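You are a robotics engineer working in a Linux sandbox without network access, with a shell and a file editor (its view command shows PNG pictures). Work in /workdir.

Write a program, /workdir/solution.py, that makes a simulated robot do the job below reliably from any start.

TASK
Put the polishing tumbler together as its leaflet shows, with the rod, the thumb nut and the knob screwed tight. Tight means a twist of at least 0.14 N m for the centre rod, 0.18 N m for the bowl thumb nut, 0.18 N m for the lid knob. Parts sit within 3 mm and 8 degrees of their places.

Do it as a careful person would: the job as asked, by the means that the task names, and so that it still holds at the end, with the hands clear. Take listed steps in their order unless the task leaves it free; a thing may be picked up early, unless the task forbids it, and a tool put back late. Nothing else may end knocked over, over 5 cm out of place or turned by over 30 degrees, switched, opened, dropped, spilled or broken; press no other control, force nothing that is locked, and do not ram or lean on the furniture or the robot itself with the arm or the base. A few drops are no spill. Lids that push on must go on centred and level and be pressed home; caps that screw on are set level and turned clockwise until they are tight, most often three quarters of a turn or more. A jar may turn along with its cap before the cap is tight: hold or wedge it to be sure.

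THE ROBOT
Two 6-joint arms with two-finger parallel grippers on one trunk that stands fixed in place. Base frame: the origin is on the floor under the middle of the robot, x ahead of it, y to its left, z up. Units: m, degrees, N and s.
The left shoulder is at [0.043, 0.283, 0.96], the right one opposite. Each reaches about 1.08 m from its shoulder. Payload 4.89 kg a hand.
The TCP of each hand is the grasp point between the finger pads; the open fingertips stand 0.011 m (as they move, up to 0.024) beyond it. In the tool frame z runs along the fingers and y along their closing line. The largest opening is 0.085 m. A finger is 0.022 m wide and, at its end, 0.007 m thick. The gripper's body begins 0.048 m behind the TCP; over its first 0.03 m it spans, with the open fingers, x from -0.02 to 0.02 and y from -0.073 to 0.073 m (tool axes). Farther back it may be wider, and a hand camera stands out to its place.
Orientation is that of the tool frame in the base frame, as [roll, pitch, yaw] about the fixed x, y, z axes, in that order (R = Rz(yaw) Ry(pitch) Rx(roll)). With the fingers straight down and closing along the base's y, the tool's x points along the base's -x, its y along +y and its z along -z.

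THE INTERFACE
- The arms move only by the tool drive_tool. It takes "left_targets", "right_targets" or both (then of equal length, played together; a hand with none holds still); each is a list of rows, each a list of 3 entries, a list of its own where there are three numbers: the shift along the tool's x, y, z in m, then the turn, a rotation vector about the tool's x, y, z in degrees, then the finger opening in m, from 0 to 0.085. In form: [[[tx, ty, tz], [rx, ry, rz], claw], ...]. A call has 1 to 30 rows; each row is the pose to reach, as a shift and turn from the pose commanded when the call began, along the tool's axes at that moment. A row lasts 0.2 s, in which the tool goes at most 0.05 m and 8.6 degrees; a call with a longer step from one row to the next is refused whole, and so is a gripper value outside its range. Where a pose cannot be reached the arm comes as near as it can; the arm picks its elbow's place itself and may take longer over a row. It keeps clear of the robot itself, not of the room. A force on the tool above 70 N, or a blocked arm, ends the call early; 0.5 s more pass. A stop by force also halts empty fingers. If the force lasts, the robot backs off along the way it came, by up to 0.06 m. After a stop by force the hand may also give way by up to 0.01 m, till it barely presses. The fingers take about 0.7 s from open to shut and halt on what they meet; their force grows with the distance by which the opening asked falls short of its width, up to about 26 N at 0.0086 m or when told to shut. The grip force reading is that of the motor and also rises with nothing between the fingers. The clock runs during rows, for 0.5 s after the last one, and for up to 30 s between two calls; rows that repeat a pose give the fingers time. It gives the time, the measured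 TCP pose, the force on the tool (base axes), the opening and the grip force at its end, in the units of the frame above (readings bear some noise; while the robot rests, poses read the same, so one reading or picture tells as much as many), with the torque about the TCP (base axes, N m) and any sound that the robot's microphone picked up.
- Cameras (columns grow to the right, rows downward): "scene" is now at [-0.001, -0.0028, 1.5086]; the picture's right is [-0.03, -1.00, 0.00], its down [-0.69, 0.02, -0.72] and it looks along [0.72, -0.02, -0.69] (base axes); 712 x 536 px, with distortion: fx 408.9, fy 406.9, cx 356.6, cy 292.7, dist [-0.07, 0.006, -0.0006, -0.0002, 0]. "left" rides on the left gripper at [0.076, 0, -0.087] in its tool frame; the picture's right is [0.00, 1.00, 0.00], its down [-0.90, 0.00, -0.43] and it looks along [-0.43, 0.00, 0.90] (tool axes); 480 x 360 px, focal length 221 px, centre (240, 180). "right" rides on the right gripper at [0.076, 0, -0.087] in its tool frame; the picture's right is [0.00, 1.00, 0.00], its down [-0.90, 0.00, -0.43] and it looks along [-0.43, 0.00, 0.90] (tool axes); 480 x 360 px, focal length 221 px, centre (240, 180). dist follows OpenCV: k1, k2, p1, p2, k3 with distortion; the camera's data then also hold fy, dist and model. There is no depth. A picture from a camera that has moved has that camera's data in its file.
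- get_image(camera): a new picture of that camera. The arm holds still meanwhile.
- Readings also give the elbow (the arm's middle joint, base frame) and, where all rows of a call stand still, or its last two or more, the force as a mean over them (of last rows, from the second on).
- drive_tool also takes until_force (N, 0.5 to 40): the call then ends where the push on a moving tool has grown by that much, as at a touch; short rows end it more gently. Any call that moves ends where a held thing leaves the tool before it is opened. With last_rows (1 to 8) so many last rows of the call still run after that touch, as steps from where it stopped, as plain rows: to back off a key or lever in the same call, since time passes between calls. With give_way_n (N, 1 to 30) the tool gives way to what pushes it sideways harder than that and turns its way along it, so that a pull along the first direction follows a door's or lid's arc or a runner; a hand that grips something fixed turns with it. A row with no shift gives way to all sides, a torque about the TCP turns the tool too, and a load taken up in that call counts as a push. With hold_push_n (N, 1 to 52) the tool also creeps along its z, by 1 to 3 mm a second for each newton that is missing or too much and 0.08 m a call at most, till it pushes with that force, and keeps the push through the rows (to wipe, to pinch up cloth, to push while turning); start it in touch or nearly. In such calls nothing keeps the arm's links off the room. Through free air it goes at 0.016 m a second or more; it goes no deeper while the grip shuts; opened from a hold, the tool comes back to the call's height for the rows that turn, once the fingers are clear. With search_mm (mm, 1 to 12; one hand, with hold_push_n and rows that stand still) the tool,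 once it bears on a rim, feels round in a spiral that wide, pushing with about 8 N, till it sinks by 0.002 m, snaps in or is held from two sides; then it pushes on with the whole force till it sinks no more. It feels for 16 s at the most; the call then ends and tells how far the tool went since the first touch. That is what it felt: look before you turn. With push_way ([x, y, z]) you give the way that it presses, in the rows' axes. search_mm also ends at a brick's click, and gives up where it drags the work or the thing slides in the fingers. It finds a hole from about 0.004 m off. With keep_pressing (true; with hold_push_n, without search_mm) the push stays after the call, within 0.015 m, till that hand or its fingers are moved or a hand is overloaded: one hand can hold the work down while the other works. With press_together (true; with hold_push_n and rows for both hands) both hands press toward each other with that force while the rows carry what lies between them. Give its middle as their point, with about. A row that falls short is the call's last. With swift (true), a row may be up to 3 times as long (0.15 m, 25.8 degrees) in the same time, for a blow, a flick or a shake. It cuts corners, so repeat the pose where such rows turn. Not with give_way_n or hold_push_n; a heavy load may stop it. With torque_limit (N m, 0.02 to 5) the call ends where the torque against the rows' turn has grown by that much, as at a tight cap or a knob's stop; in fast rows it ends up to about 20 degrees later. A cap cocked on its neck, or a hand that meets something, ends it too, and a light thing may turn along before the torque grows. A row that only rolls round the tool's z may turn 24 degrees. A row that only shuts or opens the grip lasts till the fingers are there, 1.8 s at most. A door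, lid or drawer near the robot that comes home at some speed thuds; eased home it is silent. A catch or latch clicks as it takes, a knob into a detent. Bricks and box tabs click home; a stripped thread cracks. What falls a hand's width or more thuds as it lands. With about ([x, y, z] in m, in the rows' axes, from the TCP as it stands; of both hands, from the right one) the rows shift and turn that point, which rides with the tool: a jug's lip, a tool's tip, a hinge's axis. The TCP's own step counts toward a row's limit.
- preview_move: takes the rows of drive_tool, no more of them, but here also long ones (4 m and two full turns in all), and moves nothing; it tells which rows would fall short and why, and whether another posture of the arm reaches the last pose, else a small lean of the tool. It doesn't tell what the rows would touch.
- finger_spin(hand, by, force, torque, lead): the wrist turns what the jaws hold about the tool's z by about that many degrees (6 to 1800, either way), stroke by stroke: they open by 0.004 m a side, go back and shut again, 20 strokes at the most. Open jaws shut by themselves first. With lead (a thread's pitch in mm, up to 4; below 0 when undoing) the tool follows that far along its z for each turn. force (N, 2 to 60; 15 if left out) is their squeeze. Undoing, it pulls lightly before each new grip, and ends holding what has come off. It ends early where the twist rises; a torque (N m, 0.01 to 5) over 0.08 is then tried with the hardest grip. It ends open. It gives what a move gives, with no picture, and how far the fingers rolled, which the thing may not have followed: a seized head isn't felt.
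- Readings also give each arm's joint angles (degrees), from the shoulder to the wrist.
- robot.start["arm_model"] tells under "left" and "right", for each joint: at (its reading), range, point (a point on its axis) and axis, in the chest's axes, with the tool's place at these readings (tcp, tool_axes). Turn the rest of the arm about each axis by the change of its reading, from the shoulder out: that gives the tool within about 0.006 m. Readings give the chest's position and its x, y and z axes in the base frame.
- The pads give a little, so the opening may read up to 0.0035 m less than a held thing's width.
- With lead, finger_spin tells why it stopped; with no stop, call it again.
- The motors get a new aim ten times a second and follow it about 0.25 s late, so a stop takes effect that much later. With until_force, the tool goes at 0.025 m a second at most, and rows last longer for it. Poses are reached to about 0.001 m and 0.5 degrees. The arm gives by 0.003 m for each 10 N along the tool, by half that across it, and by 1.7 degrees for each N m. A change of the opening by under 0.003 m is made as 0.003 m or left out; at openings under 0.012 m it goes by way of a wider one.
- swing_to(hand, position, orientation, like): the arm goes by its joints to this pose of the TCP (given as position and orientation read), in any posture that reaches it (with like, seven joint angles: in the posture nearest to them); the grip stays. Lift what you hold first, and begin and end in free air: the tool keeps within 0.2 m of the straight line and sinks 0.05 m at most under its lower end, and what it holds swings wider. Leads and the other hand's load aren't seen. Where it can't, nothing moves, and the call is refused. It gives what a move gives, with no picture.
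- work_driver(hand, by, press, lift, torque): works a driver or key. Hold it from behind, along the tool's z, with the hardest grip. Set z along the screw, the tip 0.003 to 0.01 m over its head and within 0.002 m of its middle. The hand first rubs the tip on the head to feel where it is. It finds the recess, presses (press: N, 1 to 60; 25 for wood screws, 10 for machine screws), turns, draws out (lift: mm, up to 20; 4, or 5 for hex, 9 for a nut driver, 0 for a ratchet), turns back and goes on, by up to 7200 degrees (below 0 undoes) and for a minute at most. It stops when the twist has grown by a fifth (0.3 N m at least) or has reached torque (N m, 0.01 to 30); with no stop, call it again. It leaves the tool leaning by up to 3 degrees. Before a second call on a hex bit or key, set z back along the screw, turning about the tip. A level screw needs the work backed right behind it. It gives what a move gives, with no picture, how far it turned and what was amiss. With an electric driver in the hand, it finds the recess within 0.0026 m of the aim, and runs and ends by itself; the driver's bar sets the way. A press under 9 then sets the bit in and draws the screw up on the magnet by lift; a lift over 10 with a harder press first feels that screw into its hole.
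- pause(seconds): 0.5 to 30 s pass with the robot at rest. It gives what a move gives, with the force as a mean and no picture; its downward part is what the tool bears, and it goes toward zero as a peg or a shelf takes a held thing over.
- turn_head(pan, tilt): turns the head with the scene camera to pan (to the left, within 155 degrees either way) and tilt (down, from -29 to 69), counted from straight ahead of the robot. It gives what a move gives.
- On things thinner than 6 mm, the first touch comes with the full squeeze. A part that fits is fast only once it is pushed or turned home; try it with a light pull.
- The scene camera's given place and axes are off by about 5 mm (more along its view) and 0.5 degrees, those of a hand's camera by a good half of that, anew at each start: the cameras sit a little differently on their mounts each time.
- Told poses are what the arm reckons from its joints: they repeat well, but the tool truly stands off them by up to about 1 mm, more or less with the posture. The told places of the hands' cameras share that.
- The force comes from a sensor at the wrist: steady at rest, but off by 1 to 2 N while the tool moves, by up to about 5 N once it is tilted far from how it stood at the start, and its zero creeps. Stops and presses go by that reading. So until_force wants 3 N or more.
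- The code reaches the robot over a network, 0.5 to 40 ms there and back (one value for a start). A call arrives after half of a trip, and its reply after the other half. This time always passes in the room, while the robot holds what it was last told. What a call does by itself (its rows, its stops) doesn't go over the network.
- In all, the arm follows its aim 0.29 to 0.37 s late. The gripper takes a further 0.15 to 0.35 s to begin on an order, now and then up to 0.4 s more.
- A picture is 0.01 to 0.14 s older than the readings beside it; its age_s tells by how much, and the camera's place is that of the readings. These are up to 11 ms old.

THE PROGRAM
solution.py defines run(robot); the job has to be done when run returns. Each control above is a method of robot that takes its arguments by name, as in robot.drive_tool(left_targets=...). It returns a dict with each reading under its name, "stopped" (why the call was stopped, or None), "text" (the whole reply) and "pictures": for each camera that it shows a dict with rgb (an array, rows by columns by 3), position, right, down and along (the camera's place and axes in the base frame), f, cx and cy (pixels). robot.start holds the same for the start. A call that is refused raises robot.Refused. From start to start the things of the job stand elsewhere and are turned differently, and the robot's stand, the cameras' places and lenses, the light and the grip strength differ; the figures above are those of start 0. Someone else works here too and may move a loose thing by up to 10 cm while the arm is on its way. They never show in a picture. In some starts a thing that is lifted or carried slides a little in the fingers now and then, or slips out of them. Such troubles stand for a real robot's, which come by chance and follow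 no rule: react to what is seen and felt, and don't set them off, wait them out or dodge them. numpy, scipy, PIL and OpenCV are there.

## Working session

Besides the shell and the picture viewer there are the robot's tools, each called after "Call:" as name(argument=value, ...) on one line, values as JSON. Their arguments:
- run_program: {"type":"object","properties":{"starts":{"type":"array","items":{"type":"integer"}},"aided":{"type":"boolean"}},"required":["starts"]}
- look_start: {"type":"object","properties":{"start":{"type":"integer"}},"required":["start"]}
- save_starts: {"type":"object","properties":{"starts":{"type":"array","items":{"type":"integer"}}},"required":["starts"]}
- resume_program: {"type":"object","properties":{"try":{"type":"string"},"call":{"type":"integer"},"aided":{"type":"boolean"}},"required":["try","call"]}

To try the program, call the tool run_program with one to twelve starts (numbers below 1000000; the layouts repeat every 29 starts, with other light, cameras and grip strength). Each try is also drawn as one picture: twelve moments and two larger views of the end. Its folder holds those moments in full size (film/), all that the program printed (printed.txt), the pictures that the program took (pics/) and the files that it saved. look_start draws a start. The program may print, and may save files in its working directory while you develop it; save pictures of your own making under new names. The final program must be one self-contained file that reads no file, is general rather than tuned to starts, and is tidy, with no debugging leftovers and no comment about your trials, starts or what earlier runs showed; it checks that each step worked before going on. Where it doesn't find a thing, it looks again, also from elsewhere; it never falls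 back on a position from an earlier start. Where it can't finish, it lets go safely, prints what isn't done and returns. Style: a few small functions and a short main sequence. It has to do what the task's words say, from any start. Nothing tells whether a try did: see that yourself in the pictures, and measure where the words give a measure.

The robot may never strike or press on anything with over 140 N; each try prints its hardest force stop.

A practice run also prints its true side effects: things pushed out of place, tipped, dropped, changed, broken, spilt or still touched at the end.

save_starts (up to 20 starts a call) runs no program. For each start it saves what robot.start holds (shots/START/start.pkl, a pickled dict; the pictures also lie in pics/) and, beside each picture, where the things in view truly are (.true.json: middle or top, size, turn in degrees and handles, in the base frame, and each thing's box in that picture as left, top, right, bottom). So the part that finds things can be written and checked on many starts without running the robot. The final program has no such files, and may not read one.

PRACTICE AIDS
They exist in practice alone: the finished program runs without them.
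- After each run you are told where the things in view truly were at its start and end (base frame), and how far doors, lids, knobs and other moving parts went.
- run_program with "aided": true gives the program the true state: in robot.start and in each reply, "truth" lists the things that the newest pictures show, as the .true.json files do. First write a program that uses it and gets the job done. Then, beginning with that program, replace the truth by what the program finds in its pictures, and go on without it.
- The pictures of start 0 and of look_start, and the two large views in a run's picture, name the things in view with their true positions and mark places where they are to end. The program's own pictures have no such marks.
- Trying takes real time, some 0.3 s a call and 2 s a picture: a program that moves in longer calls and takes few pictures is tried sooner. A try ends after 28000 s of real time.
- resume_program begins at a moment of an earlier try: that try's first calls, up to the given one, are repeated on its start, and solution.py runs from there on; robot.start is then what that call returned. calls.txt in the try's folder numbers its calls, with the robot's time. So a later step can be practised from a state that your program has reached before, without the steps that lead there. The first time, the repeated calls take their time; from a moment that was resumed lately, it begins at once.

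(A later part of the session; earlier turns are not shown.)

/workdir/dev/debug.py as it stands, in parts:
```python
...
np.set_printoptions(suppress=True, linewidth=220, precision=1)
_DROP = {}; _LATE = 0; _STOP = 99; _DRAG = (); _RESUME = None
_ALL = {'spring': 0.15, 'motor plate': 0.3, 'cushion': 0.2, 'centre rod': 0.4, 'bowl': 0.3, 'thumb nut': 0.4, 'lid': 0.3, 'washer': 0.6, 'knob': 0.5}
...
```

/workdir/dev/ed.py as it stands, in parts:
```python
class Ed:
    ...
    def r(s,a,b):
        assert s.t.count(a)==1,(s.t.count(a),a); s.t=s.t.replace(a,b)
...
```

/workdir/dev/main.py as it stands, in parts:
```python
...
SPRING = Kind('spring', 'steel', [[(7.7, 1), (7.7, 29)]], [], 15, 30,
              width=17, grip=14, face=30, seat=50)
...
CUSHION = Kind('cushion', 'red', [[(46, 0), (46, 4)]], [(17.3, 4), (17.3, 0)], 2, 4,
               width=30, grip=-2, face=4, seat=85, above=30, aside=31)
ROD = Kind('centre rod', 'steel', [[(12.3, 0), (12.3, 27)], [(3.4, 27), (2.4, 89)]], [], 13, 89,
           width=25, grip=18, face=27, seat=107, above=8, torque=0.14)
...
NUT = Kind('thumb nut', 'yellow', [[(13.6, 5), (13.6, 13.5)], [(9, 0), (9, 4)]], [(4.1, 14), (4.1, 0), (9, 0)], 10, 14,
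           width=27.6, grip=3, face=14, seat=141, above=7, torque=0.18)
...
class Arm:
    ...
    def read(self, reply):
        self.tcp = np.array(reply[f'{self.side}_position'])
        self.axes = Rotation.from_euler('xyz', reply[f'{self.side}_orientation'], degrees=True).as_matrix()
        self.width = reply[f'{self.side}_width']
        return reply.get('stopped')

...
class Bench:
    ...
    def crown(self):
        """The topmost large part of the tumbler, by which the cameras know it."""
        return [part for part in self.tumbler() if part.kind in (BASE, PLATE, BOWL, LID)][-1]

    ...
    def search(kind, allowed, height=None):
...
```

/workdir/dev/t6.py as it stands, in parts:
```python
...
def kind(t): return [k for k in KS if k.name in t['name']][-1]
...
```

Call:
resume_program(try="029_start116", call=655, aided=true)

```text
start 116: the program ran to its end; ended at 2296 s after 27 calls; force stops 0; side effects: none; picture: runs/039_start116/film.png
truly, at the start (base frame, m): tumbler base middle [0.884, -0.028, 0.771], turned -82.0 degrees; coil spring middle [0.827, 0.085, 0.748], turned 179.0 degrees; coil spring middle [0.879, 0.079, 0.748], turned -179.0 degrees; coil spring middle [0.892, 0.165, 0.763], turned -135.0 degrees; coil spring middle [0.875, 0.24, 0.763], turned -76.0 degrees; motor plate middle [0.965, 0.27, 0.792], turned -90.0 degrees; rubber cushion middle [0.795, 0.27, 0.762], turned -90.0 degrees; tumbler bowl middle [0.933, -0.274, 0.783], turned -88.0 degrees; tumbler lid middle [0.737, -0.247, 0.76], turned 103.0 degrees; lid washer middle [0.749, -0.381, 0.758], turned -87.0 degrees; centre rod middle [1.064, -0.361, 0.752], turned -125.0 degrees; bowl thumb nut middle [0.941, -0.404, 0.755], turned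 174.0 degrees; lid knob middle [0.83, -0.415, 0.757], turned -17.0 degrees; bowl board middle [0.875, -0.28, 0.754], turned -87.0 degrees
truly, at the end (base frame, m): tumbler base middle [0.848, -0.039, 0.771], turned -82.0 degrees; coil spring middle [0.816, -0.08, 0.805], turned 152.0 degrees; coil spring middle [0.806, -0.007, 0.805], turned 122.0 degrees; motor plate middle [0.847, -0.038, 0.814], turned -82.0 degrees; tumbler bowl middle [0.846, -0.038, 0.864], turned -97.0 degrees; tumbler lid middle [0.737, -0.247, 0.76], turned 103.0 degrees; centre rod middle [0.847, -0.038, 0.892], turned -102.0 degrees; bowl thumb nut middle [0.847, -0.038, 0.893], turned -63.0 degrees; bowl board middle [0.875, -0.28, 0.754], turned -87.0 degrees; spring board middle [0.88, 0.23, 0.752], turned -90.0 degrees; tumbler leaflet middle [1.216, -0.142, 0.873], turned -89.0 degrees
start base -82.0 [ 0.848 -0.039  0.771] plate -82.0 rod-plate 340.0 bowl-plate 346.0 nut-rod 317.0 nut z 0.895
spin base -82.0 [ 0.848 -0.039  0.771] plate -83.0 rod-plate 341.0 bowl-plate 346.0 nut-rod 177.0 nut z 0.894
n force: [0.82, 1.61, 1.36] | right_ft_torque: [-0.22, 0.13, 0.01] | right_width: 0.0417 | right_grasp_force: 0.0 | fingers rolled: 900.0 | strokes: 7
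off 0 by 900 base -82.0 [ 0.848 -0.039  0.771] plate -83.0 rod-plate 340.0 bowl-plate 346.0 nut-rod 1.0 nut z 0.89
 force: [0.84, 1.75, 1.54] | right_ft_torque: [-0.23, 0.11, 0.02] | right_width: 0.0417 | right_grasp_force: 0.1 | fingers rolled: -870.0 | strokes: 6
off 0 by -900 base -82.0 [ 0.848 -0.039  0.771] plate -82.0 rod-plate 340.0 bowl-plate 346.0 nut-rod 150.0 nut z 0.893
ean force: [0.68, 1.5, 1.79] | right_ft_torque: [-0.2, 0.05, 0.02] | right_width: 0.0417 | right_grasp_force: 0.0 | fingers rolled: 900.0 | strokes: 7
off 1.0 by 900 base -82.0 [ 0.848 -0.039  0.771] plate -84.0 rod-plate 341.0 bowl-plate 346.0 nut-rod 331.0 nut z 0.89
 force: [0.72, 1.34, 1.92] | right_ft_torque: [-0.18, 0.08, 0.02] | right_width: 0.0417 | right_grasp_force: 0.1 | fingers rolled: -860.0 | strokes: 6
off 1.0 by -900 base -82.0 [ 0.848 -0.039  0.771] plate -82.0 rod-plate 341.0 bowl-plate 346.0 nut-rod 109.0 nut z 0.893
an force: [0.46, 1.12, 1.6] | right_ft_torque: [-0.19, 0.07, 0.03] | right_width: 0.0417 | right_grasp_force: 0.1 | fingers rolled: 900.0 | strokes: 7
off 2.0 by 900 base -82.0 [ 0.848 -0.039  0.771] plate -83.0 rod-plate 340.0 bowl-plate 346.0 nut-rod 291.0 nut z 0.89
n force: [0.54, 1.23, 1.66] | right_ft_torque: [-0.2, 0.08, 0.02] | right_width: 0.0417 | right_grasp_force: 0.1 | fingers rolled: -860.0 | strokes: 6
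off 2.0 by -900 base -82.0 [ 0.848 -0.039  0.771] plate -83.0 rod-plate 341.0 bowl-plate 346.0 nut-rod 70.0 nut z 0.893
force: [-0.11, 1.18, 1.83] | right_ft_torque: [-0.18, -0.02, 0.01] | right_width: 0.0417 | right_grasp_force: 0.1 | fingers rolled: 900.0 | strokes: 7
off -2.0 by 900 base -82.0 [ 0.848 -0.039  0.771] plate -84.0 rod-plate 341.0 bowl-plate 346.0 nut-rod 251.0 nut z 0.89
force: [-0.06, 1.62, 1.24] | right_ft_torque: [-0.22, 0.01, 0.01] | right_width: 0.0417 | right_grasp_force: 0.0 | fingers rolled: -870.0 | strokes: 6
off -2.0 by -900 base -82.0 [ 0.848 -0.039  0.771] plate -82.0 rod-plate 340.0 bowl-plate 345.0 nut-rod 39.0 nut z 0.893
```

```bash
cd /workdir && cp dev/main.py solution.py; cut -c1-170 runs/038_start116/printed.txt | head -26
```

```text
start base -82.0 [ 0.848 -0.039  0.771] plate -83.0 rod-plate 353.0 bowl-plate 337.0 nut-rod 7.0 nut z 0.888
ght_grasp_force: 0.1 | fingers rolled: 130.0 | strokes: 3 | stopped: the twist at the wrist rose to the torque asked for
spin base -82.0 [ 0.848 -0.039  0.771] plate -81.0 rod-plate 353.0 bowl-plate 337.0 nut-rod 208.0 nut z 0.888
right_grasp_force: 0.0 | fingers rolled: 9.0 | strokes: 2 | stopped: the twist at the wrist rose to the torque asked for
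spin base -82.0 [ 0.848 -0.039  0.771] plate -81.0 rod-plate 353.0 bowl-plate 337.0 nut-rod 203.0 nut z 0.888
   turn 3 torque 0.14 [] base -82.0 [ 0.848 -0.039  0.771] plate -83.0 rod-plate 352.0 bowl-plate 336.0 nut-rod 204.0 nut z 0.888
   turn 6 torque 0.35 [] base -82.0 [ 0.848 -0.039  0.771] plate -84.0 rod-plate 352.0 bowl-plate 336.0 nut-rod 203.0 nut z 0.888
   turn 9 torque 0.34 [] base -82.0 [ 0.848 -0.039  0.771] plate -84.0 rod-plate 352.0 bowl-plate 336.0 nut-rod 200.0 nut z 0.888
   turn 12 torque 0.35 [] base -82.0 [ 0.848 -0.039  0.771] plate -84.0 rod-plate 352.0 bowl-plate 336.0 nut-rod 197.0 nut z 0.888
   turn 15 torque 0.35 [] base -82.0 [ 0.848 -0.039  0.771] plate -84.0 rod-plate 352.0 bowl-plate 336.0 nut-rod 195.0 nut z 0.888
   turn 18 torque 0.37 [] base -82.0 [ 0.848 -0.039  0.771] plate -84.0 rod-plate 352.0 bowl-plate 336.0 nut-rod 192.0 nut z 0.888
   turn 21 torque 0.38 [] base -82.0 [ 0.848 -0.039  0.771] plate -84.0 rod-plate 352.0 bowl-plate 335.0 nut-rod 189.0 nut z 0.888
   turn 24 torque 0.34 [] base -82.0 [ 0.848 -0.039  0.771] plate -84.0 rod-plate 352.0 bowl-plate 335.0 nut-rod 187.0 nut z 0.888
   turn 27 torque 0.33 [] base -82.0 [ 0.848 -0.039  0.771] plate -84.0 rod-plate 352.0 bowl-plate 335.0 nut-rod 187.0 nut z 0.888
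   turn 30 torque 0.30 [] base -82.0 [ 0.848 -0.039  0.771] plate -84.0 rod-plate 352.0 bowl-plate 335.0 nut-rod 186.0 nut z 0.888
   turn 33 torque 0.25 [] base -82.0 [ 0.848 -0.039  0.771] plate -84.0 rod-plate 352.0 bowl-plate 335.0 nut-rod 186.0 nut z 0.888
   turn 36 torque 0.23 [] base -82.0 [ 0.848 -0.039  0.771] plate -84.0 rod-plate 352.0 bowl-plate 335.0 nut-rod 186.0 nut z 0.888
   turn 39 torque 0.22 [] base -82.0 [ 0.848 -0.039  0.771] plate -84.0 rod-plate 352.0 bowl-plate 335.0 nut-rod 186.0 nut z 0.888
   turn 42 torque 0.34 [] base -82.0 [ 0.848 -0.039  0.771] plate -84.0 rod-plate 352.0 bowl-plate 335.0 nut-rod 185.0 nut z 0.888
   turn 45 torque 0.37 [] base -82.0 [ 0.848 -0.039  0.771] plate -85.0 rod-plate 353.0 bowl-plate 335.0 nut-rod 185.0 nut z 0.888
   turn 48 torque 0.40 [] base -82.0 [ 0.848 -0.039  0.771] plate -85.0 rod-plate 353.0 bowl-plate 335.0 nut-rod 183.0 nut z 0.888
released base -82.0 [ 0.848 -0.039  0.771] plate -84.0 rod-plate 353.0 bowl-plate 335.0 nut-rod 183.0 nut z 0.888
   turn -3 torque -0.11 [] base -82.0 [ 0.848 -0.039  0.771] plate -81.0 rod-plate 352.0 bowl-plate 334.0 nut-rod 183.0 nut z 0.888
   turn -6 torque -0.25 [] base -82.0 [ 0.848 -0.039  0.771] plate -81.0 rod-plate 353.0 bowl-plate 335.0 nut-rod 183.0 nut z 0.888
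   turn -9 torque -0.29 [] base -82.0 [ 0.848 -0.039  0.771] plate -81.0 rod-plate 353.0 bowl-plate 335.0 nut-rod 184.0 nut z 0.888
   turn -12 torque -0.33 [] base -82.0 [ 0.848 -0.039  0.771] plate -81.0 rod-plate 353.0 bowl-plate 336.0 nut-rod 186.0 nut z 0.888
```

View /workdir/runs/033_start145/film.png

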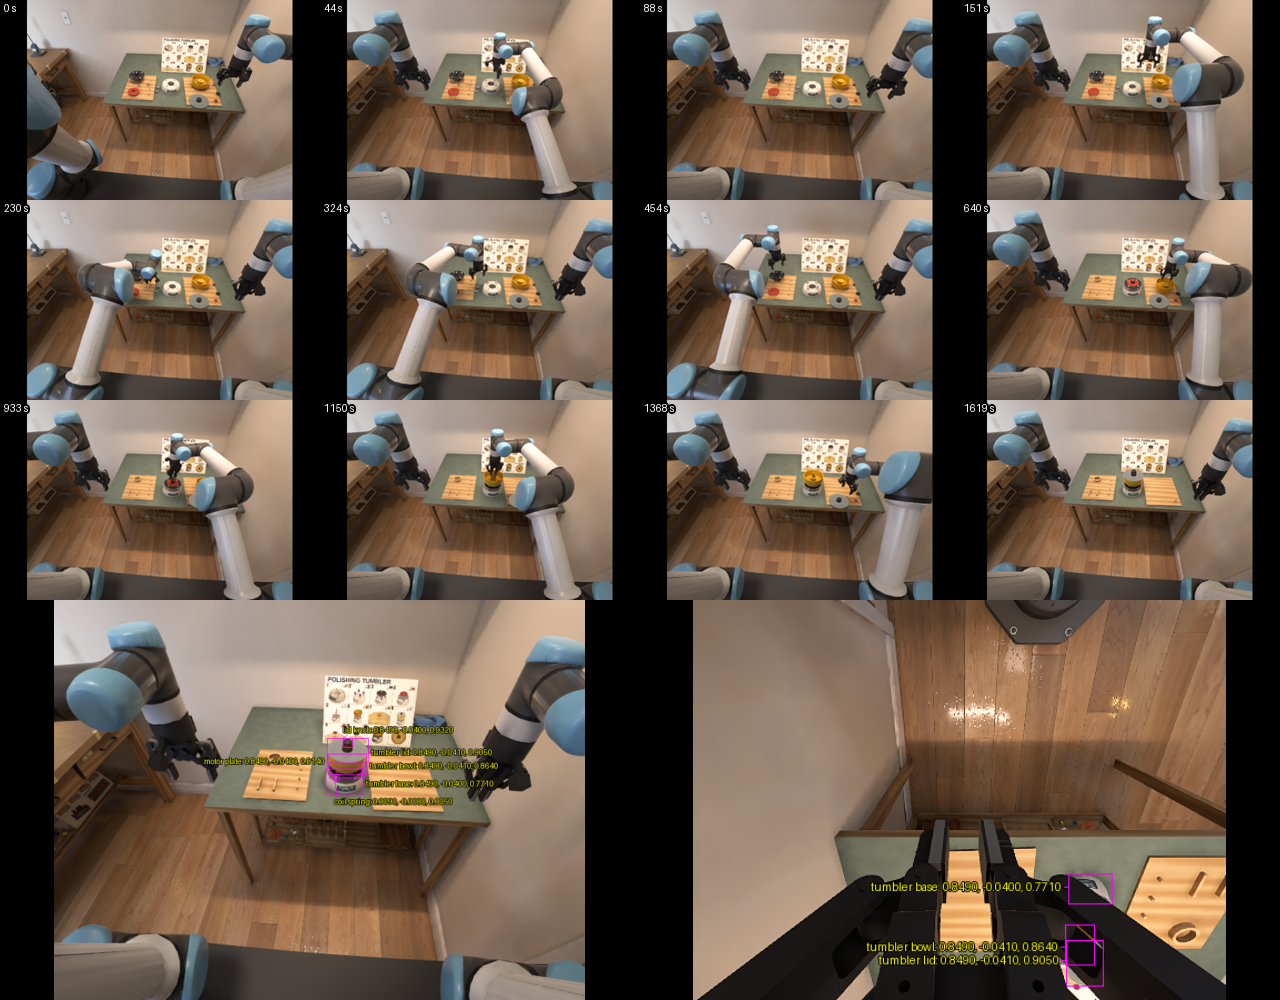

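```bash
cd /workdir && ls runs/033_start145 runs/033_start145/film; for r in runs/033_* runs/034_*; do echo -n "$r "; tail -1 $r/printed.txt | cut -c1-200; done
```

```text
runs/033_start145:
calls.txt
film
film.png
log.pkl
more080.pkl
pics
printed.txt
solution.py

runs/033_start145/film:
00_0s.png
01_44s.png
02_88s.png
03_151s.png
04_230s.png
05_324s.png
06_454s.png
07_640s.png
08_933s.png
09_1150s.png
10_1368s.png
11_1619s.png
runs/033_start145 SUM t=1619 real=2276 T0:fingers missed s-8 s-1 s-0 s0 s-0 p0 c1 r-2 b-1 T8:held thing left  n-2 l-1 w-1 k-2
runs/033_start146 SUM t=1392 real=2111 s0 T1:fingers missed s-8 s1x3 p0 c1 r-0 b1 n1 l0 w0 k1
runs/033_start147 SUM t=1281 real=1940 s-1x4 p-1 c-0 r-1 b-1 n-1 l-1 w-1 k-1
runs/033_start148 SUM t=1379 real=2105 s-1 s0 s-0x2 p-0 c0 r-1 b-1 n-1 l-1 w-1 k-1
runs/033_start149 SUM t=1371 real=2052 s-0x2 s0x2 p-0 c-1 r-1 b0 T8:held thing left  n-0 T9:held thing left  l-0 w-0 k-0
runs/033_start150 SUM t=1386 real=2223 s1x4 p1 c1 r1 b1 n1 l1 w1 k1
runs/033_start151 SUM t=1972 real=2648 s-0 T1:fingers missed s-8 s-0 T2:held thing left  s-7 s1 T3:did not go home s-8 s-0 T4:did not go home p1 c1 T6:held thing left  r-8 r-1 b-0 n-0 l-0 w-0 T11:held thing left  k-0
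runs/033_start152 SUM t=1489 real=2248 s-0x4 p-0 c-0 r-1 b-0 n-0 T9:fingers missed l-0 w-1 k-1
runs/033_start153 SUM t=1365 real=2088 s0x3 s-1 p-0 c0 r-1 b0 n-0 l0 w-0 k-0
runs/033_start154 SUM t=1418 real=2224 s0x3 s-0 p-0 c0 r-0 b0 n-0 l0 T10:held thing left  w0 k-0
runs/033_start155 SUM t=1334 real=2169 s0x4 p0 c0 r-1 b0 n0 l1 w0 k-0
runs/033_start156 SUM t=1270 real=1866 s-0x3 s-1 p-0 c0 r-1 b-0 n0 l-0 w-0 k0
runs/034_start157 SUM t=1340 real=2036 s-0x4 p0 c-0 r-1 b-0 n-0 l-0 w-0 k-0
runs/034_start158 SUM t=1334 real=1931 s-0 s-1 s-0x2 p0 c-0 r-1 b-0 n-0 l-1 w-0 k-1
runs/034_start159 SUM t=1366 real=1956 s1 s-0x2 s-1 p-0 c-0 r-0 b1 n0 l0 w0 k0
runs/034_start160 SUM t=1333 real=1911 s0 s-0x3 p-0 c0 r-1 b0 n0 l0 w0 k0
runs/034_start161 SUM t=1695 real=2266 T0:held thing left  s-8 s-0 T1:fingers missed s-8 s-0x2 s-1 p-0 c0 r-1 b-0 n-0 T9:held thing left  l-1 w-0 k-1
runs/034_start162 SUM t=1485 real=2222 s-0x2 T2:held thing left  s-8 s0x2 p-0 c0 r-1 b0 n-0 l-0 w0 k-0
runs/034_start163 SUM t=1342 real=1929 s1x2 T2:fingers missed s-8 s1 s-1 p-0 c1 r-0 b1 n0 l0 w1 k0
runs/034_start164 SUM t=1572 real=2120 s-0 s0 T2:held thing left  s-8 s0 s-0 p-0 c0 T6:held thing left  r-8 r-1 b-0 n-0 l-0 w-0 k-0
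runs/034_start169 SUM t=1651 real=2282 s0x2 s1 T3:fingers missed s-8 s0 p-0 c-0 r-0 T7:held thing left  b0 T8:held thing left  n0 l0 w0 k0
runs/034_start170 SUM t=1455 real=2143 s1x3 s-1 p-0 c-0 r1 b1 n1 l0 w1 k0
runs/034_start171 SUM t=1465 real=2161 s-1x2 s-0 s0 p0 c-1 r-2 b-1 T8:not seen n-1 l-1 w-1 k-1
runs/034_start172 SUM t=1393 real=1986 s0x3 T3:fingers missed s-8 s0 p-0 c0 r-1 b0 n-0 l-0 w-0 k0
```

```bash
cd /workdir/dev && cp main.py main_034.py && cat > e50.py <<'EOF'
from ed import Ed
with Ed(['main.py']) as e:
    e.r("""    if due.colour != 'steel' and all(part.score < 0.5 for part in found if part.kind is due):""",
        """    if due.colour not in ('steel', crown.kind.colour) and all(part.score < 0.5 for part in found if part.kind is due):""")
    e.r('''"""Feel whether a lost part has fallen on its seat, where steel hardly shows and the cushion offers no grip."""''',
        '''"""Feel whether a lost part has fallen on its seat, if it would hardly show there or offer no grip."""''')
    e.r("seat.kind not in (SPRING, CUSHION, ROD):", "seat.kind not in (SPRING, CUSHION, ROD, NUT):")
    e.r('''"""Three pictures from around a part, with the other parts left out."""''', '''"""Three pictures from around a part."""''')
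EOF
cat ed.py; python e50.py; diff main_034.py main.py
```

```text
class Ed:
    def __init__(s,f='/workdir/dev/main.py'): s.f=f; s.t=open(f).read()
    def __enter__(s): return s
    def __exit__(s,e,*a):
        if not e: open(s.f,'w').write(s.t)
    def r(s,a,b):
        assert s.t.count(a)==1,(s.t.count(a),a); s.t=s.t.replace(a,b)
    def span(s,a,b,new):
        i=s.t.index(a); j=s.t.index(b,i); s.t=s.t[:i]+new+s.t[j:]
    def fn(s,name,new):
        i=s.t.index('\ndef '+name+'(')+1; j=s.t.find('\n\n\n',i)
        s.t=s.t[:i]+new.strip('\n')+(s.t[j:] if j>0 else '\n') if new else s.t[:i]+s.t[j+3:]Traceback (most recent call last):
  File "/workdir/dev/e50.py", line 2, in <module>
    with Ed(['main.py']) as e:
         ~~^^^^^^^^^^^^^
  File "/workdir/dev/ed.py", line 2, in __init__
    def __init__(s,f='/workdir/dev/main.py'): s.f=f; s.t=open(f).read()
                                                         ~~~~^^^
TypeError: expected str, bytes or os.PathLike object, not list
```

```bash
cd /workdir/dev && sed -i "s/Ed(\['main.py'\])/Ed('main.py')/" e50.py && python e50.py; diff main_034.py main.py; cd ..; grep -l 'Stopped' runs/*/printed.txt | while read f; do echo -n "$(basename $(dirname $f)) "; grep -h 'Stopped' $f | cut -c1-90; done; echo; grep -h finger_spin runs/0[23]*/printed.txt | sed 's/.*strokes: [0-9]*//' | sort | uniq -c
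```

```text
737c737
<     if due.colour != 'steel' and all(part.score < 0.5 for part in found if part.kind is due):
---
>     if due.colour not in ('steel', crown.kind.colour) and all(part.score < 0.5 for part in found if part.kind is due):
744c744
<     """Three pictures from around a part, with the other parts left out."""
---
>     """Three pictures from around a part."""
1160c1160
<     """Feel whether a lost part has fallen on its seat, where steel hardly shows and the cushion offers no grip."""
---
>     """Feel whether a lost part has fallen on its seat, if it would hardly show there or offer no grip."""
1162c1162
<     if bench.surveys == 1 or seat.kind not in (SPRING, CUSHION, ROD):
---
>     if bench.surveys == 1 or seat.kind not in (SPRING, CUSHION, ROD, NUT):
020_start29 Stopped: the washer could not be fitted. Not done: washer, knob
020_start32 Stopped: the spring could not be fitted. Not done: spring, spring, spring, spring, motor p
020_start33 Stopped: the washer could not be fitted. Not done: washer, knob
020_start34 Stopped: the knob could not be fitted. Not done: knob
020_start39 Stopped: the spring could not be fitted. Not done: spring, motor plate, cushion, centre ro
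020_start41 Stopped: the washer could not be fitted. Not done: washer, knob
020_start42 Stopped: the centre rod could not be fitted. Not done: centre rod, bowl, thumb nut, lid, w
022_start32 Stopped: debug stop. Not done: motor plate, cushion, centre rod, bowl, thumb nut, lid, was
023_start39 Stopped: debug stop. Not done: motor plate, cushion, centre rod, bowl, thumb nut, lid, was
024_start59 Stopped: the centre rod could not be fitted. Not done: centre rod, bowl, thumb nut, lid, w
024_start61 Stopped: the spring could not be fitted. Not done: spring, motor plate, cushion, centre ro
024_start62 Stopped: the spring could not be fitted. Not done: spring, spring, spring, spring, motor p
026_start100 Stopped: the washer could not be fitted. Not done: washer, knob
026_start65 Stopped: the lid could not be fitted. Not done: lid, washer, knob
027_start87 Stopped: the motor plate could not be fitted. Not done: motor plate, cushion, centre rod, 
027_start88 Stopped: the thumb nut could not be fitted. Not done: thumb nut, lid, washer, knob
027_start89 Stopped: the washer could not be fitted. Not done: washer, knob
027_start90 Stopped: the thumb nut could not be fitted. Not done: thumb nut, lid, washer, knob
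027_start92 Stopped: the lid could not be fitted. Not done: lid, washer, knob
027_start93 Stopped: the centre rod could not be fitted. Not done: centre rod, bowl, thumb nut, lid, w
027_start94 Stopped: the cushion could not be fitted. Not done: cushion, centre rod, bowl, thumb nut, 
027_start95 Stopped: the cushion could not be fitted. Not done: cushion, centre rod, bowl, thumb nut, 
027_start96 Stopped: the bowl could not be fitted. Not done: bowl, thumb nut, lid, washer, knob
027_start97 Stopped: the thumb nut could not be fitted. Not done: thumb nut, lid, washer, knob
027_start98 Stopped: the spring could not be fitted. Not done: spring, motor plate, cushion, centre ro
027_start99 Stopped: the spring could not be fitted. Not done: spring, motor plate, cushion, centre ro
028_start26 Stopped: the thumb nut could not be fitted. Not done: thumb nut, lid, washer, knob
029_start118 Stopped: the cushion could not be fitted. Not done: cushion, centre rod, bowl, thumb nut, 
029_start45 Stopped: the centre rod could not be fitted. Not done: centre rod, bowl, thumb nut, lid, w
029_start49 Stopped: the spring could not be fitted. Not done: spring, spring, motor plate, cushion, c
030_start49 Stopped: debug stop. Not done: cushion, centre rod, bowl, thumb nut, lid, washer, knob
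031_start118 Stopped: debug stop. Not done: bowl, thumb nut, lid, washer, knob
032_start54 Stopped: debug stop. Not done: bowl, thumb nut, lid, washer, knob

    341 
      2  | stopped: it turns too hard, or the strokes slip, at about 0.10 N m
      1  | stopped: it turns too hard, or the strokes slip, at about 0.12 N m
      1  | stopped: the grip shut on nothing
    400  | stopped: the twist at the wrist rose to the torque asked for
```

```bash
cd /workdir/dev && cat > e51.py <<'EOF'
from ed import Ed
with Ed('main.py') as e:
    e.r("    except (GiveUp, robot.Refused) as reason:\n        print(f'Stopped", "    except Exception as reason:\n        print(f'Stopped")
EOF
python e51.py; cd ..; sed 's/_RESUME = None/_RESUME = (8, 0.848, -0.039, -37)/; s/_STOP = 99/_STOP = 9/' dev/debug.py | cat dev/main.py - > solution.py
```

```text
(no output)
```

Call:
resume_program(try="029_start116", call=655, aided=true)

```text
start 116: the program ran to its end; ended at 1990 s after 52 calls; force stops 0; side effects: none; picture: runs/040_start116/film.png
truly, at the start (base frame, m): tumbler base middle [0.884, -0.028, 0.771], turned -82.0 degrees; coil spring middle [0.827, 0.085, 0.748], turned 179.0 degrees; coil spring middle [0.879, 0.079, 0.748], turned -179.0 degrees; coil spring middle [0.892, 0.165, 0.763], turned -135.0 degrees; coil spring middle [0.875, 0.24, 0.763], turned -76.0 degrees; motor plate middle [0.965, 0.27, 0.792], turned -90.0 degrees; rubber cushion middle [0.795, 0.27, 0.762], turned -90.0 degrees; tumbler bowl middle [0.933, -0.274, 0.783], turned -88.0 degrees; tumbler lid middle [0.737, -0.247, 0.76], turned 103.0 degrees; lid washer middle [0.749, -0.381, 0.758], turned -87.0 degrees; centre rod middle [1.064, -0.361, 0.752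], turned -125.0 degrees; bowl thumb nut middle [0.941, -0.404, 0.755], turned 174.0 degrees; lid knob middle [0.83, -0.415, 0.757], turned -17.0 degrees; bowl board middle [0.875, -0.28, 0.754], turned -87.0 degrees
truly, at the end (base frame, m): tumbler base middle [0.848, -0.039, 0.771], turned -82.0 degrees; coil spring middle [0.816, -0.08, 0.805], turned 151.0 degrees; coil spring middle [0.807, -0.007, 0.805], turned 121.0 degrees; motor plate middle [0.848, -0.039, 0.814], turned -83.0 degrees; tumbler bowl middle [0.847, -0.039, 0.864], turned -97.0 degrees; tumbler lid middle [0.737, -0.247, 0.76], turned 103.0 degrees; lid washer middle [0.749, -0.381, 0.758], turned -87.0 degrees; centre rod middle [0.848, -0.039, 0.892], turned -102.0 degrees; bowl thumb nut middle [0.848, -0.039, 0.888], turned 97.0 degrees; lid knob middle [0.83, -0.415, 0.757], turned -17.0 degrees
                                                                                                                                                                                                                                                                                                                                                                                                                                                                                                                                                                                                                                                                                                                                                                                                                                                                                                                                                                                                                                                                                                                                                                                                                                                                                                                                                                                                                                                                                                                                                              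                                                                                                                                                                                                                                                                                                                                                                                                                                                                                                                                                                                                                                                                                                                                                                                                                                                                                                                                                                                                          
SUM t=1990 real=508 n7 n-0
```

```bash
cd /workdir && cp dev/main.py solution.py; cut -c1-220 runs/040_start116/printed.txt | grep -v '^ *$'; awk 'length > 120' dev/main.py; python -m pyflakes dev/main.py 2>&1 | head; python - <<'EOF'
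import ast,re
s=open('/workdir/dev/main.py').read()
t=ast.parse(s)
names=[n.name for n in ast.walk(t) if isinstance(n,(ast.FunctionDef,ast.ClassDef))]+[x.id for n in t.body if isinstance(n,ast.Assign) for tt in n.targets for x in ast.walk(tt) if isinstance(x,ast.Name)]
print([n for n in names if len(re.findall(r'\b'+n+r'\b',s))<2])
print(sorted([(n.end_lineno-n.lineno+1,n.name) for n in ast.walk(t) if isinstance(n,ast.FunctionDef)])[-10:])
EOF
```

```text
[1703 #1]       r drive_tool ['until_force'] [848.1 -39.4 173.8] F [0.6, 2.1, 2.1] w 27.7 stopped in row 4 (right hand): touch
[1704 #2]       r drive_tool ['until_force'] [848.1 -39.5 173.9] F [0.9, 2.1, 2.0] w 27.7 stopped in row 3 (right hand): touch
[1734 #23]   survey base at [845.4 -39.5   0. ] tilt 0 hd 0 turn -37.0 sc 0.00
[1734 #23]   survey lid at [ 737.6 -245.     5.2] tilt 0 hd 0 turn 0.0 sc 0.84
[1734 #23]   survey washer at [ 750.3 -378.6   14.3] tilt 0 hd 0 turn 0.0 sc 0.94
[1734 #23]   survey knob at [ 831.2 -412.2    8. ] tilt 0 hd 0 turn 0.0 sc 0.79
[1778 #29] gauge right bowl at [847.  -39.8  89. ] tilt 0 hd 0 turn -37.0 sc 0.00 | ERR [ 0.  -0.8  0. ] tilt 0 turn 38 mount [-2.6  1.1 -3.3  0.6 -0.5 -0.1]
[1786 #33]       r drive_tool ['until_force'] [847.2 -39.6 186.5] F [0.8, 1.7, 2.9] w 13.3 stopped in row 16 (right hand): touch
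[1788 #34]       r drive_tool ['until_force'] [847.1 -39.6 186.5] F [0.8, 1.8, 2.5] w 13.3 stopped in row 3 (right hand): touch
[1788 #34]   FELT thumb nut 7.3
[1788 #35]   seat thumb nut at [847.  -39.8 141. ] tilt 0 hd 0 turn -37.0 sc 0.00 | ERR [-1.  -0.8 -7. ] tilt 0 turn 80
[1859 #38]       r finger_spin ['hand', 'by', 'force', 'torque', 'lead'] [848.  -39.3 171.5] F [0.8, 1.4, 1.5] w 41.7 fingers rolled: 1060.0 | strokes: 7
[1931 #40]       r finger_spin ['hand', 'by', 'force', 'torque', 'lead'] [847.5 -39.7 168.1] F [0.4, 1.6, 1.5] w 41.7 fingers rolled: 1060.0 | strokes: 7
[1963 #42]       r finger_spin ['hand', 'by', 'force', 'torque', 'lead'] [847.2 -39.8 167.9] F [0.6, 1.3, 1.8] w 41.7 fingers rolled: 162.0 | strokes: 4 | stopped: the twist at the wrist rose to the torque asked for
[1977 #44]       r finger_spin ['hand', 'by', 'force', 'torque', 'lead'] [847.1 -39.6 168.2] F [0.4, 1.5, 1.8] w 41.7 fingers rolled: 1.0 | strokes: 2 | stopped: the twist at the wrist rose to the torque asked for
[1984 #47]       r drive_tool ['until_force'] [847.1 -39.7 179. ] F [0.3, 1.0, 2.7] w 13.7 stopped in row 13 (right hand): touch
[1985 #48]       r drive_tool ['until_force'] [847.  -39.8 179. ] F [0.7, 1.4, 2.5] w 13.7 stopped in row 4 (right hand): touch
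[1985 #48]   FELT thumb nut -0.2
[1985 #49]   seat thumb nut at [847.  -39.8 141. ] tilt 0 hd 0 turn -37.0 sc 0.00 | ERR [-1.  -0.8  0. ] tilt 0 turn 52
Stopped: debug stop. Not done: lid, washer, knob
SUM t=1990 real=508 n7 n-0
python3.13: No module named pyflakes
['run']
[(17, 'outline'), (18, 'map_table'), (19, 'best_match'), (19, 'move'), (20, 'colour_maps'), (20, 'free_places'), (20, 'grasps'), (20, 'inspect'), (21, 'fit'), (32, 'survey')]
```

```bash
cd /workdir && python - <<'EOF'
import glob,re,numpy as np
def vec(s): return np.array([float(x) for x in s.split()])
for f in sorted(glob.glob('runs/*/printed.txt')):
    g=None;base=None;name=None
    for l in open(f):
        m=re.search(r'inspect \w+ ([a-z ]+) at',l)
        if m: name=m.group(1)
        m=re.search(r'gauge \w+ [a-z ]+ at \[([^\]]*)\]',l)
        if m: base=vec(m.group(1))
        m=re.search(r'\[ *(\d+)[^\]]*\]\s+gripped w \S+ \[([^\]]*)\]',l)
        if m: t0=int(m.group(1)); g=vec(m.group(2))
        m=re.search(r'\[ *(\d+)[^\]]*\]\s+[lr] drive_tool \[[^\]]*\] \[([^\]]*)\].*held thing left',l)
        if m and g is not None and base is not None:
            p=vec(m.group(2)); print(f.split('/')[1],name,'dt',int(m.group(1))-t0,'rise %.0f'%(p[2]-g[2]),'from pick %.0f'%np.linalg.norm((p-g)[:2]),'to base %.0f'%np.linalg.norm((p-base)[:2]))
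EOF
```

```text
013_start7 spring dt 1 rise 105 from pick 1 to base 172
013_start9 spring dt 1 rise 92 from pick 0 to base 166
013_start9 spring dt 2 rise 115 from pick 0 to base 201
014_start11 spring dt 2 rise 126 from pick 0 to base 401
020_start33 spring dt 3 rise 103 from pick 98 to base 116
020_start33 centre rod dt 2 rise 143 from pick 0 to base 389
020_start41 centre rod dt 3 rise 121 from pick 83 to base 319
024_start61 spring dt 4 rise 101 from pick 221 to base 46
024_start63 motor plate dt 1 rise 102 from pick 0 to base 304
024_start63 knob dt 2 rise 218 from pick 0 to base 407
024_start64 knob dt 5 rise 219 from pick 270 to base 76
024_start69 motor plate dt 1 rise 103 from pick 1 to base 315
024_start69 thumb nut dt 2 rise 118 from pick 1 to base 362
024_start71 knob dt 5 rise 218 from pick 212 to base 176
027_start92 thumb nut dt 2 rise 218 from pick 1 to base 376
027_start95 spring dt 2 rise 116 from pick 1 to base 209
028_start20 centre rod dt 2 rise 147 from pick 18 to base 374
028_start20 knob dt 5 rise 218 from pick 251 to base 93
028_start24 spring dt 1 rise 104 from pick 1 to base 133
028_start25 thumb nut dt 3 rise 220 from pick 1 to base 345
029_start116 centre rod dt 1 rise 145 from pick 7 to base 368
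029_start118 cushion dt 4 rise 128 from pick 328 to base 31
029_start47 spring dt 1 rise 104 from pick 1 to base 161
029_start48 centre rod dt 2 rise 123 from pick 0 to base 360
029_start48 bowl dt 1 rise 166 from pick 1 to base 231
029_start48 washer dt 3 rise 218 from pick 121 to base 322
029_start50 spring dt 1 rise 110 from pick 1 to base 91
029_start50 bowl dt 2 rise 222 from pick 1 to base 240
029_start51 spring dt 4 rise 105 from pick 236 to base 98
029_start51 centre rod dt 2 rise 106 from pick 1 to base 322
029_start55 centre rod dt 9 rise 22 from pick 409 to base 134
029_start55 centre rod dt 1 rise 121 from pick 1 to base 133
029_start55 thumb nut dt 2 rise 182 from pick 1 to base 404
029_start55 thumb nut dt 2 rise 136 from pick 1 to base 392
029_start55 lid dt 1 rise 111 from pick 0 to base 279
033_start145 thumb nut dt 1 rise 117 from pick 0 to base 372
033_start149 thumb nut dt 2 rise 220 from pick 1 to base 364
033_start149 lid dt 1 rise 120 from pick 1 to base 231
033_start151 spring dt 2 rise 104 from pick 1 to base 264
033_start151 centre rod dt 2 rise 151 from pick 2 to base 395
033_start151 knob dt 4 rise 221 from pick 227 to base 120
033_start154 washer dt 4 rise 212 from pick 257 to base 95
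034_start161 spring dt 2 rise 83 from pick 0 to base 151
034_start161 lid dt 2 rise 199 from pick 0 to base 253
034_start162 spring dt 1 rise 112 from pick 1 to base 196
034_start164 spring dt 2 rise 121 from pick 1 to base 130
034_start164 centre rod dt 2 rise 125 from pick 0 to base 138
034_start169 bowl dt 2 rise 143 from pick 0 to base 229
034_start169 thumb nut dt 5 rise 219 from pick 349 to base 50
```

```bash
cd /workdir && cmp dev/main.py solution.py && python -c "
print([(s,s%29) for s in (28,194,195,196,197,1001,31337,424242,90210,5005,123456,700700)])"
```

```text
[(28, 28), (194, 20), (195, 21), (196, 22), (197, 23), (1001, 15), (31337, 17), (424242, 1), (90210, 20), (5005, 17), (123456, 3), (700700, 2)]
```

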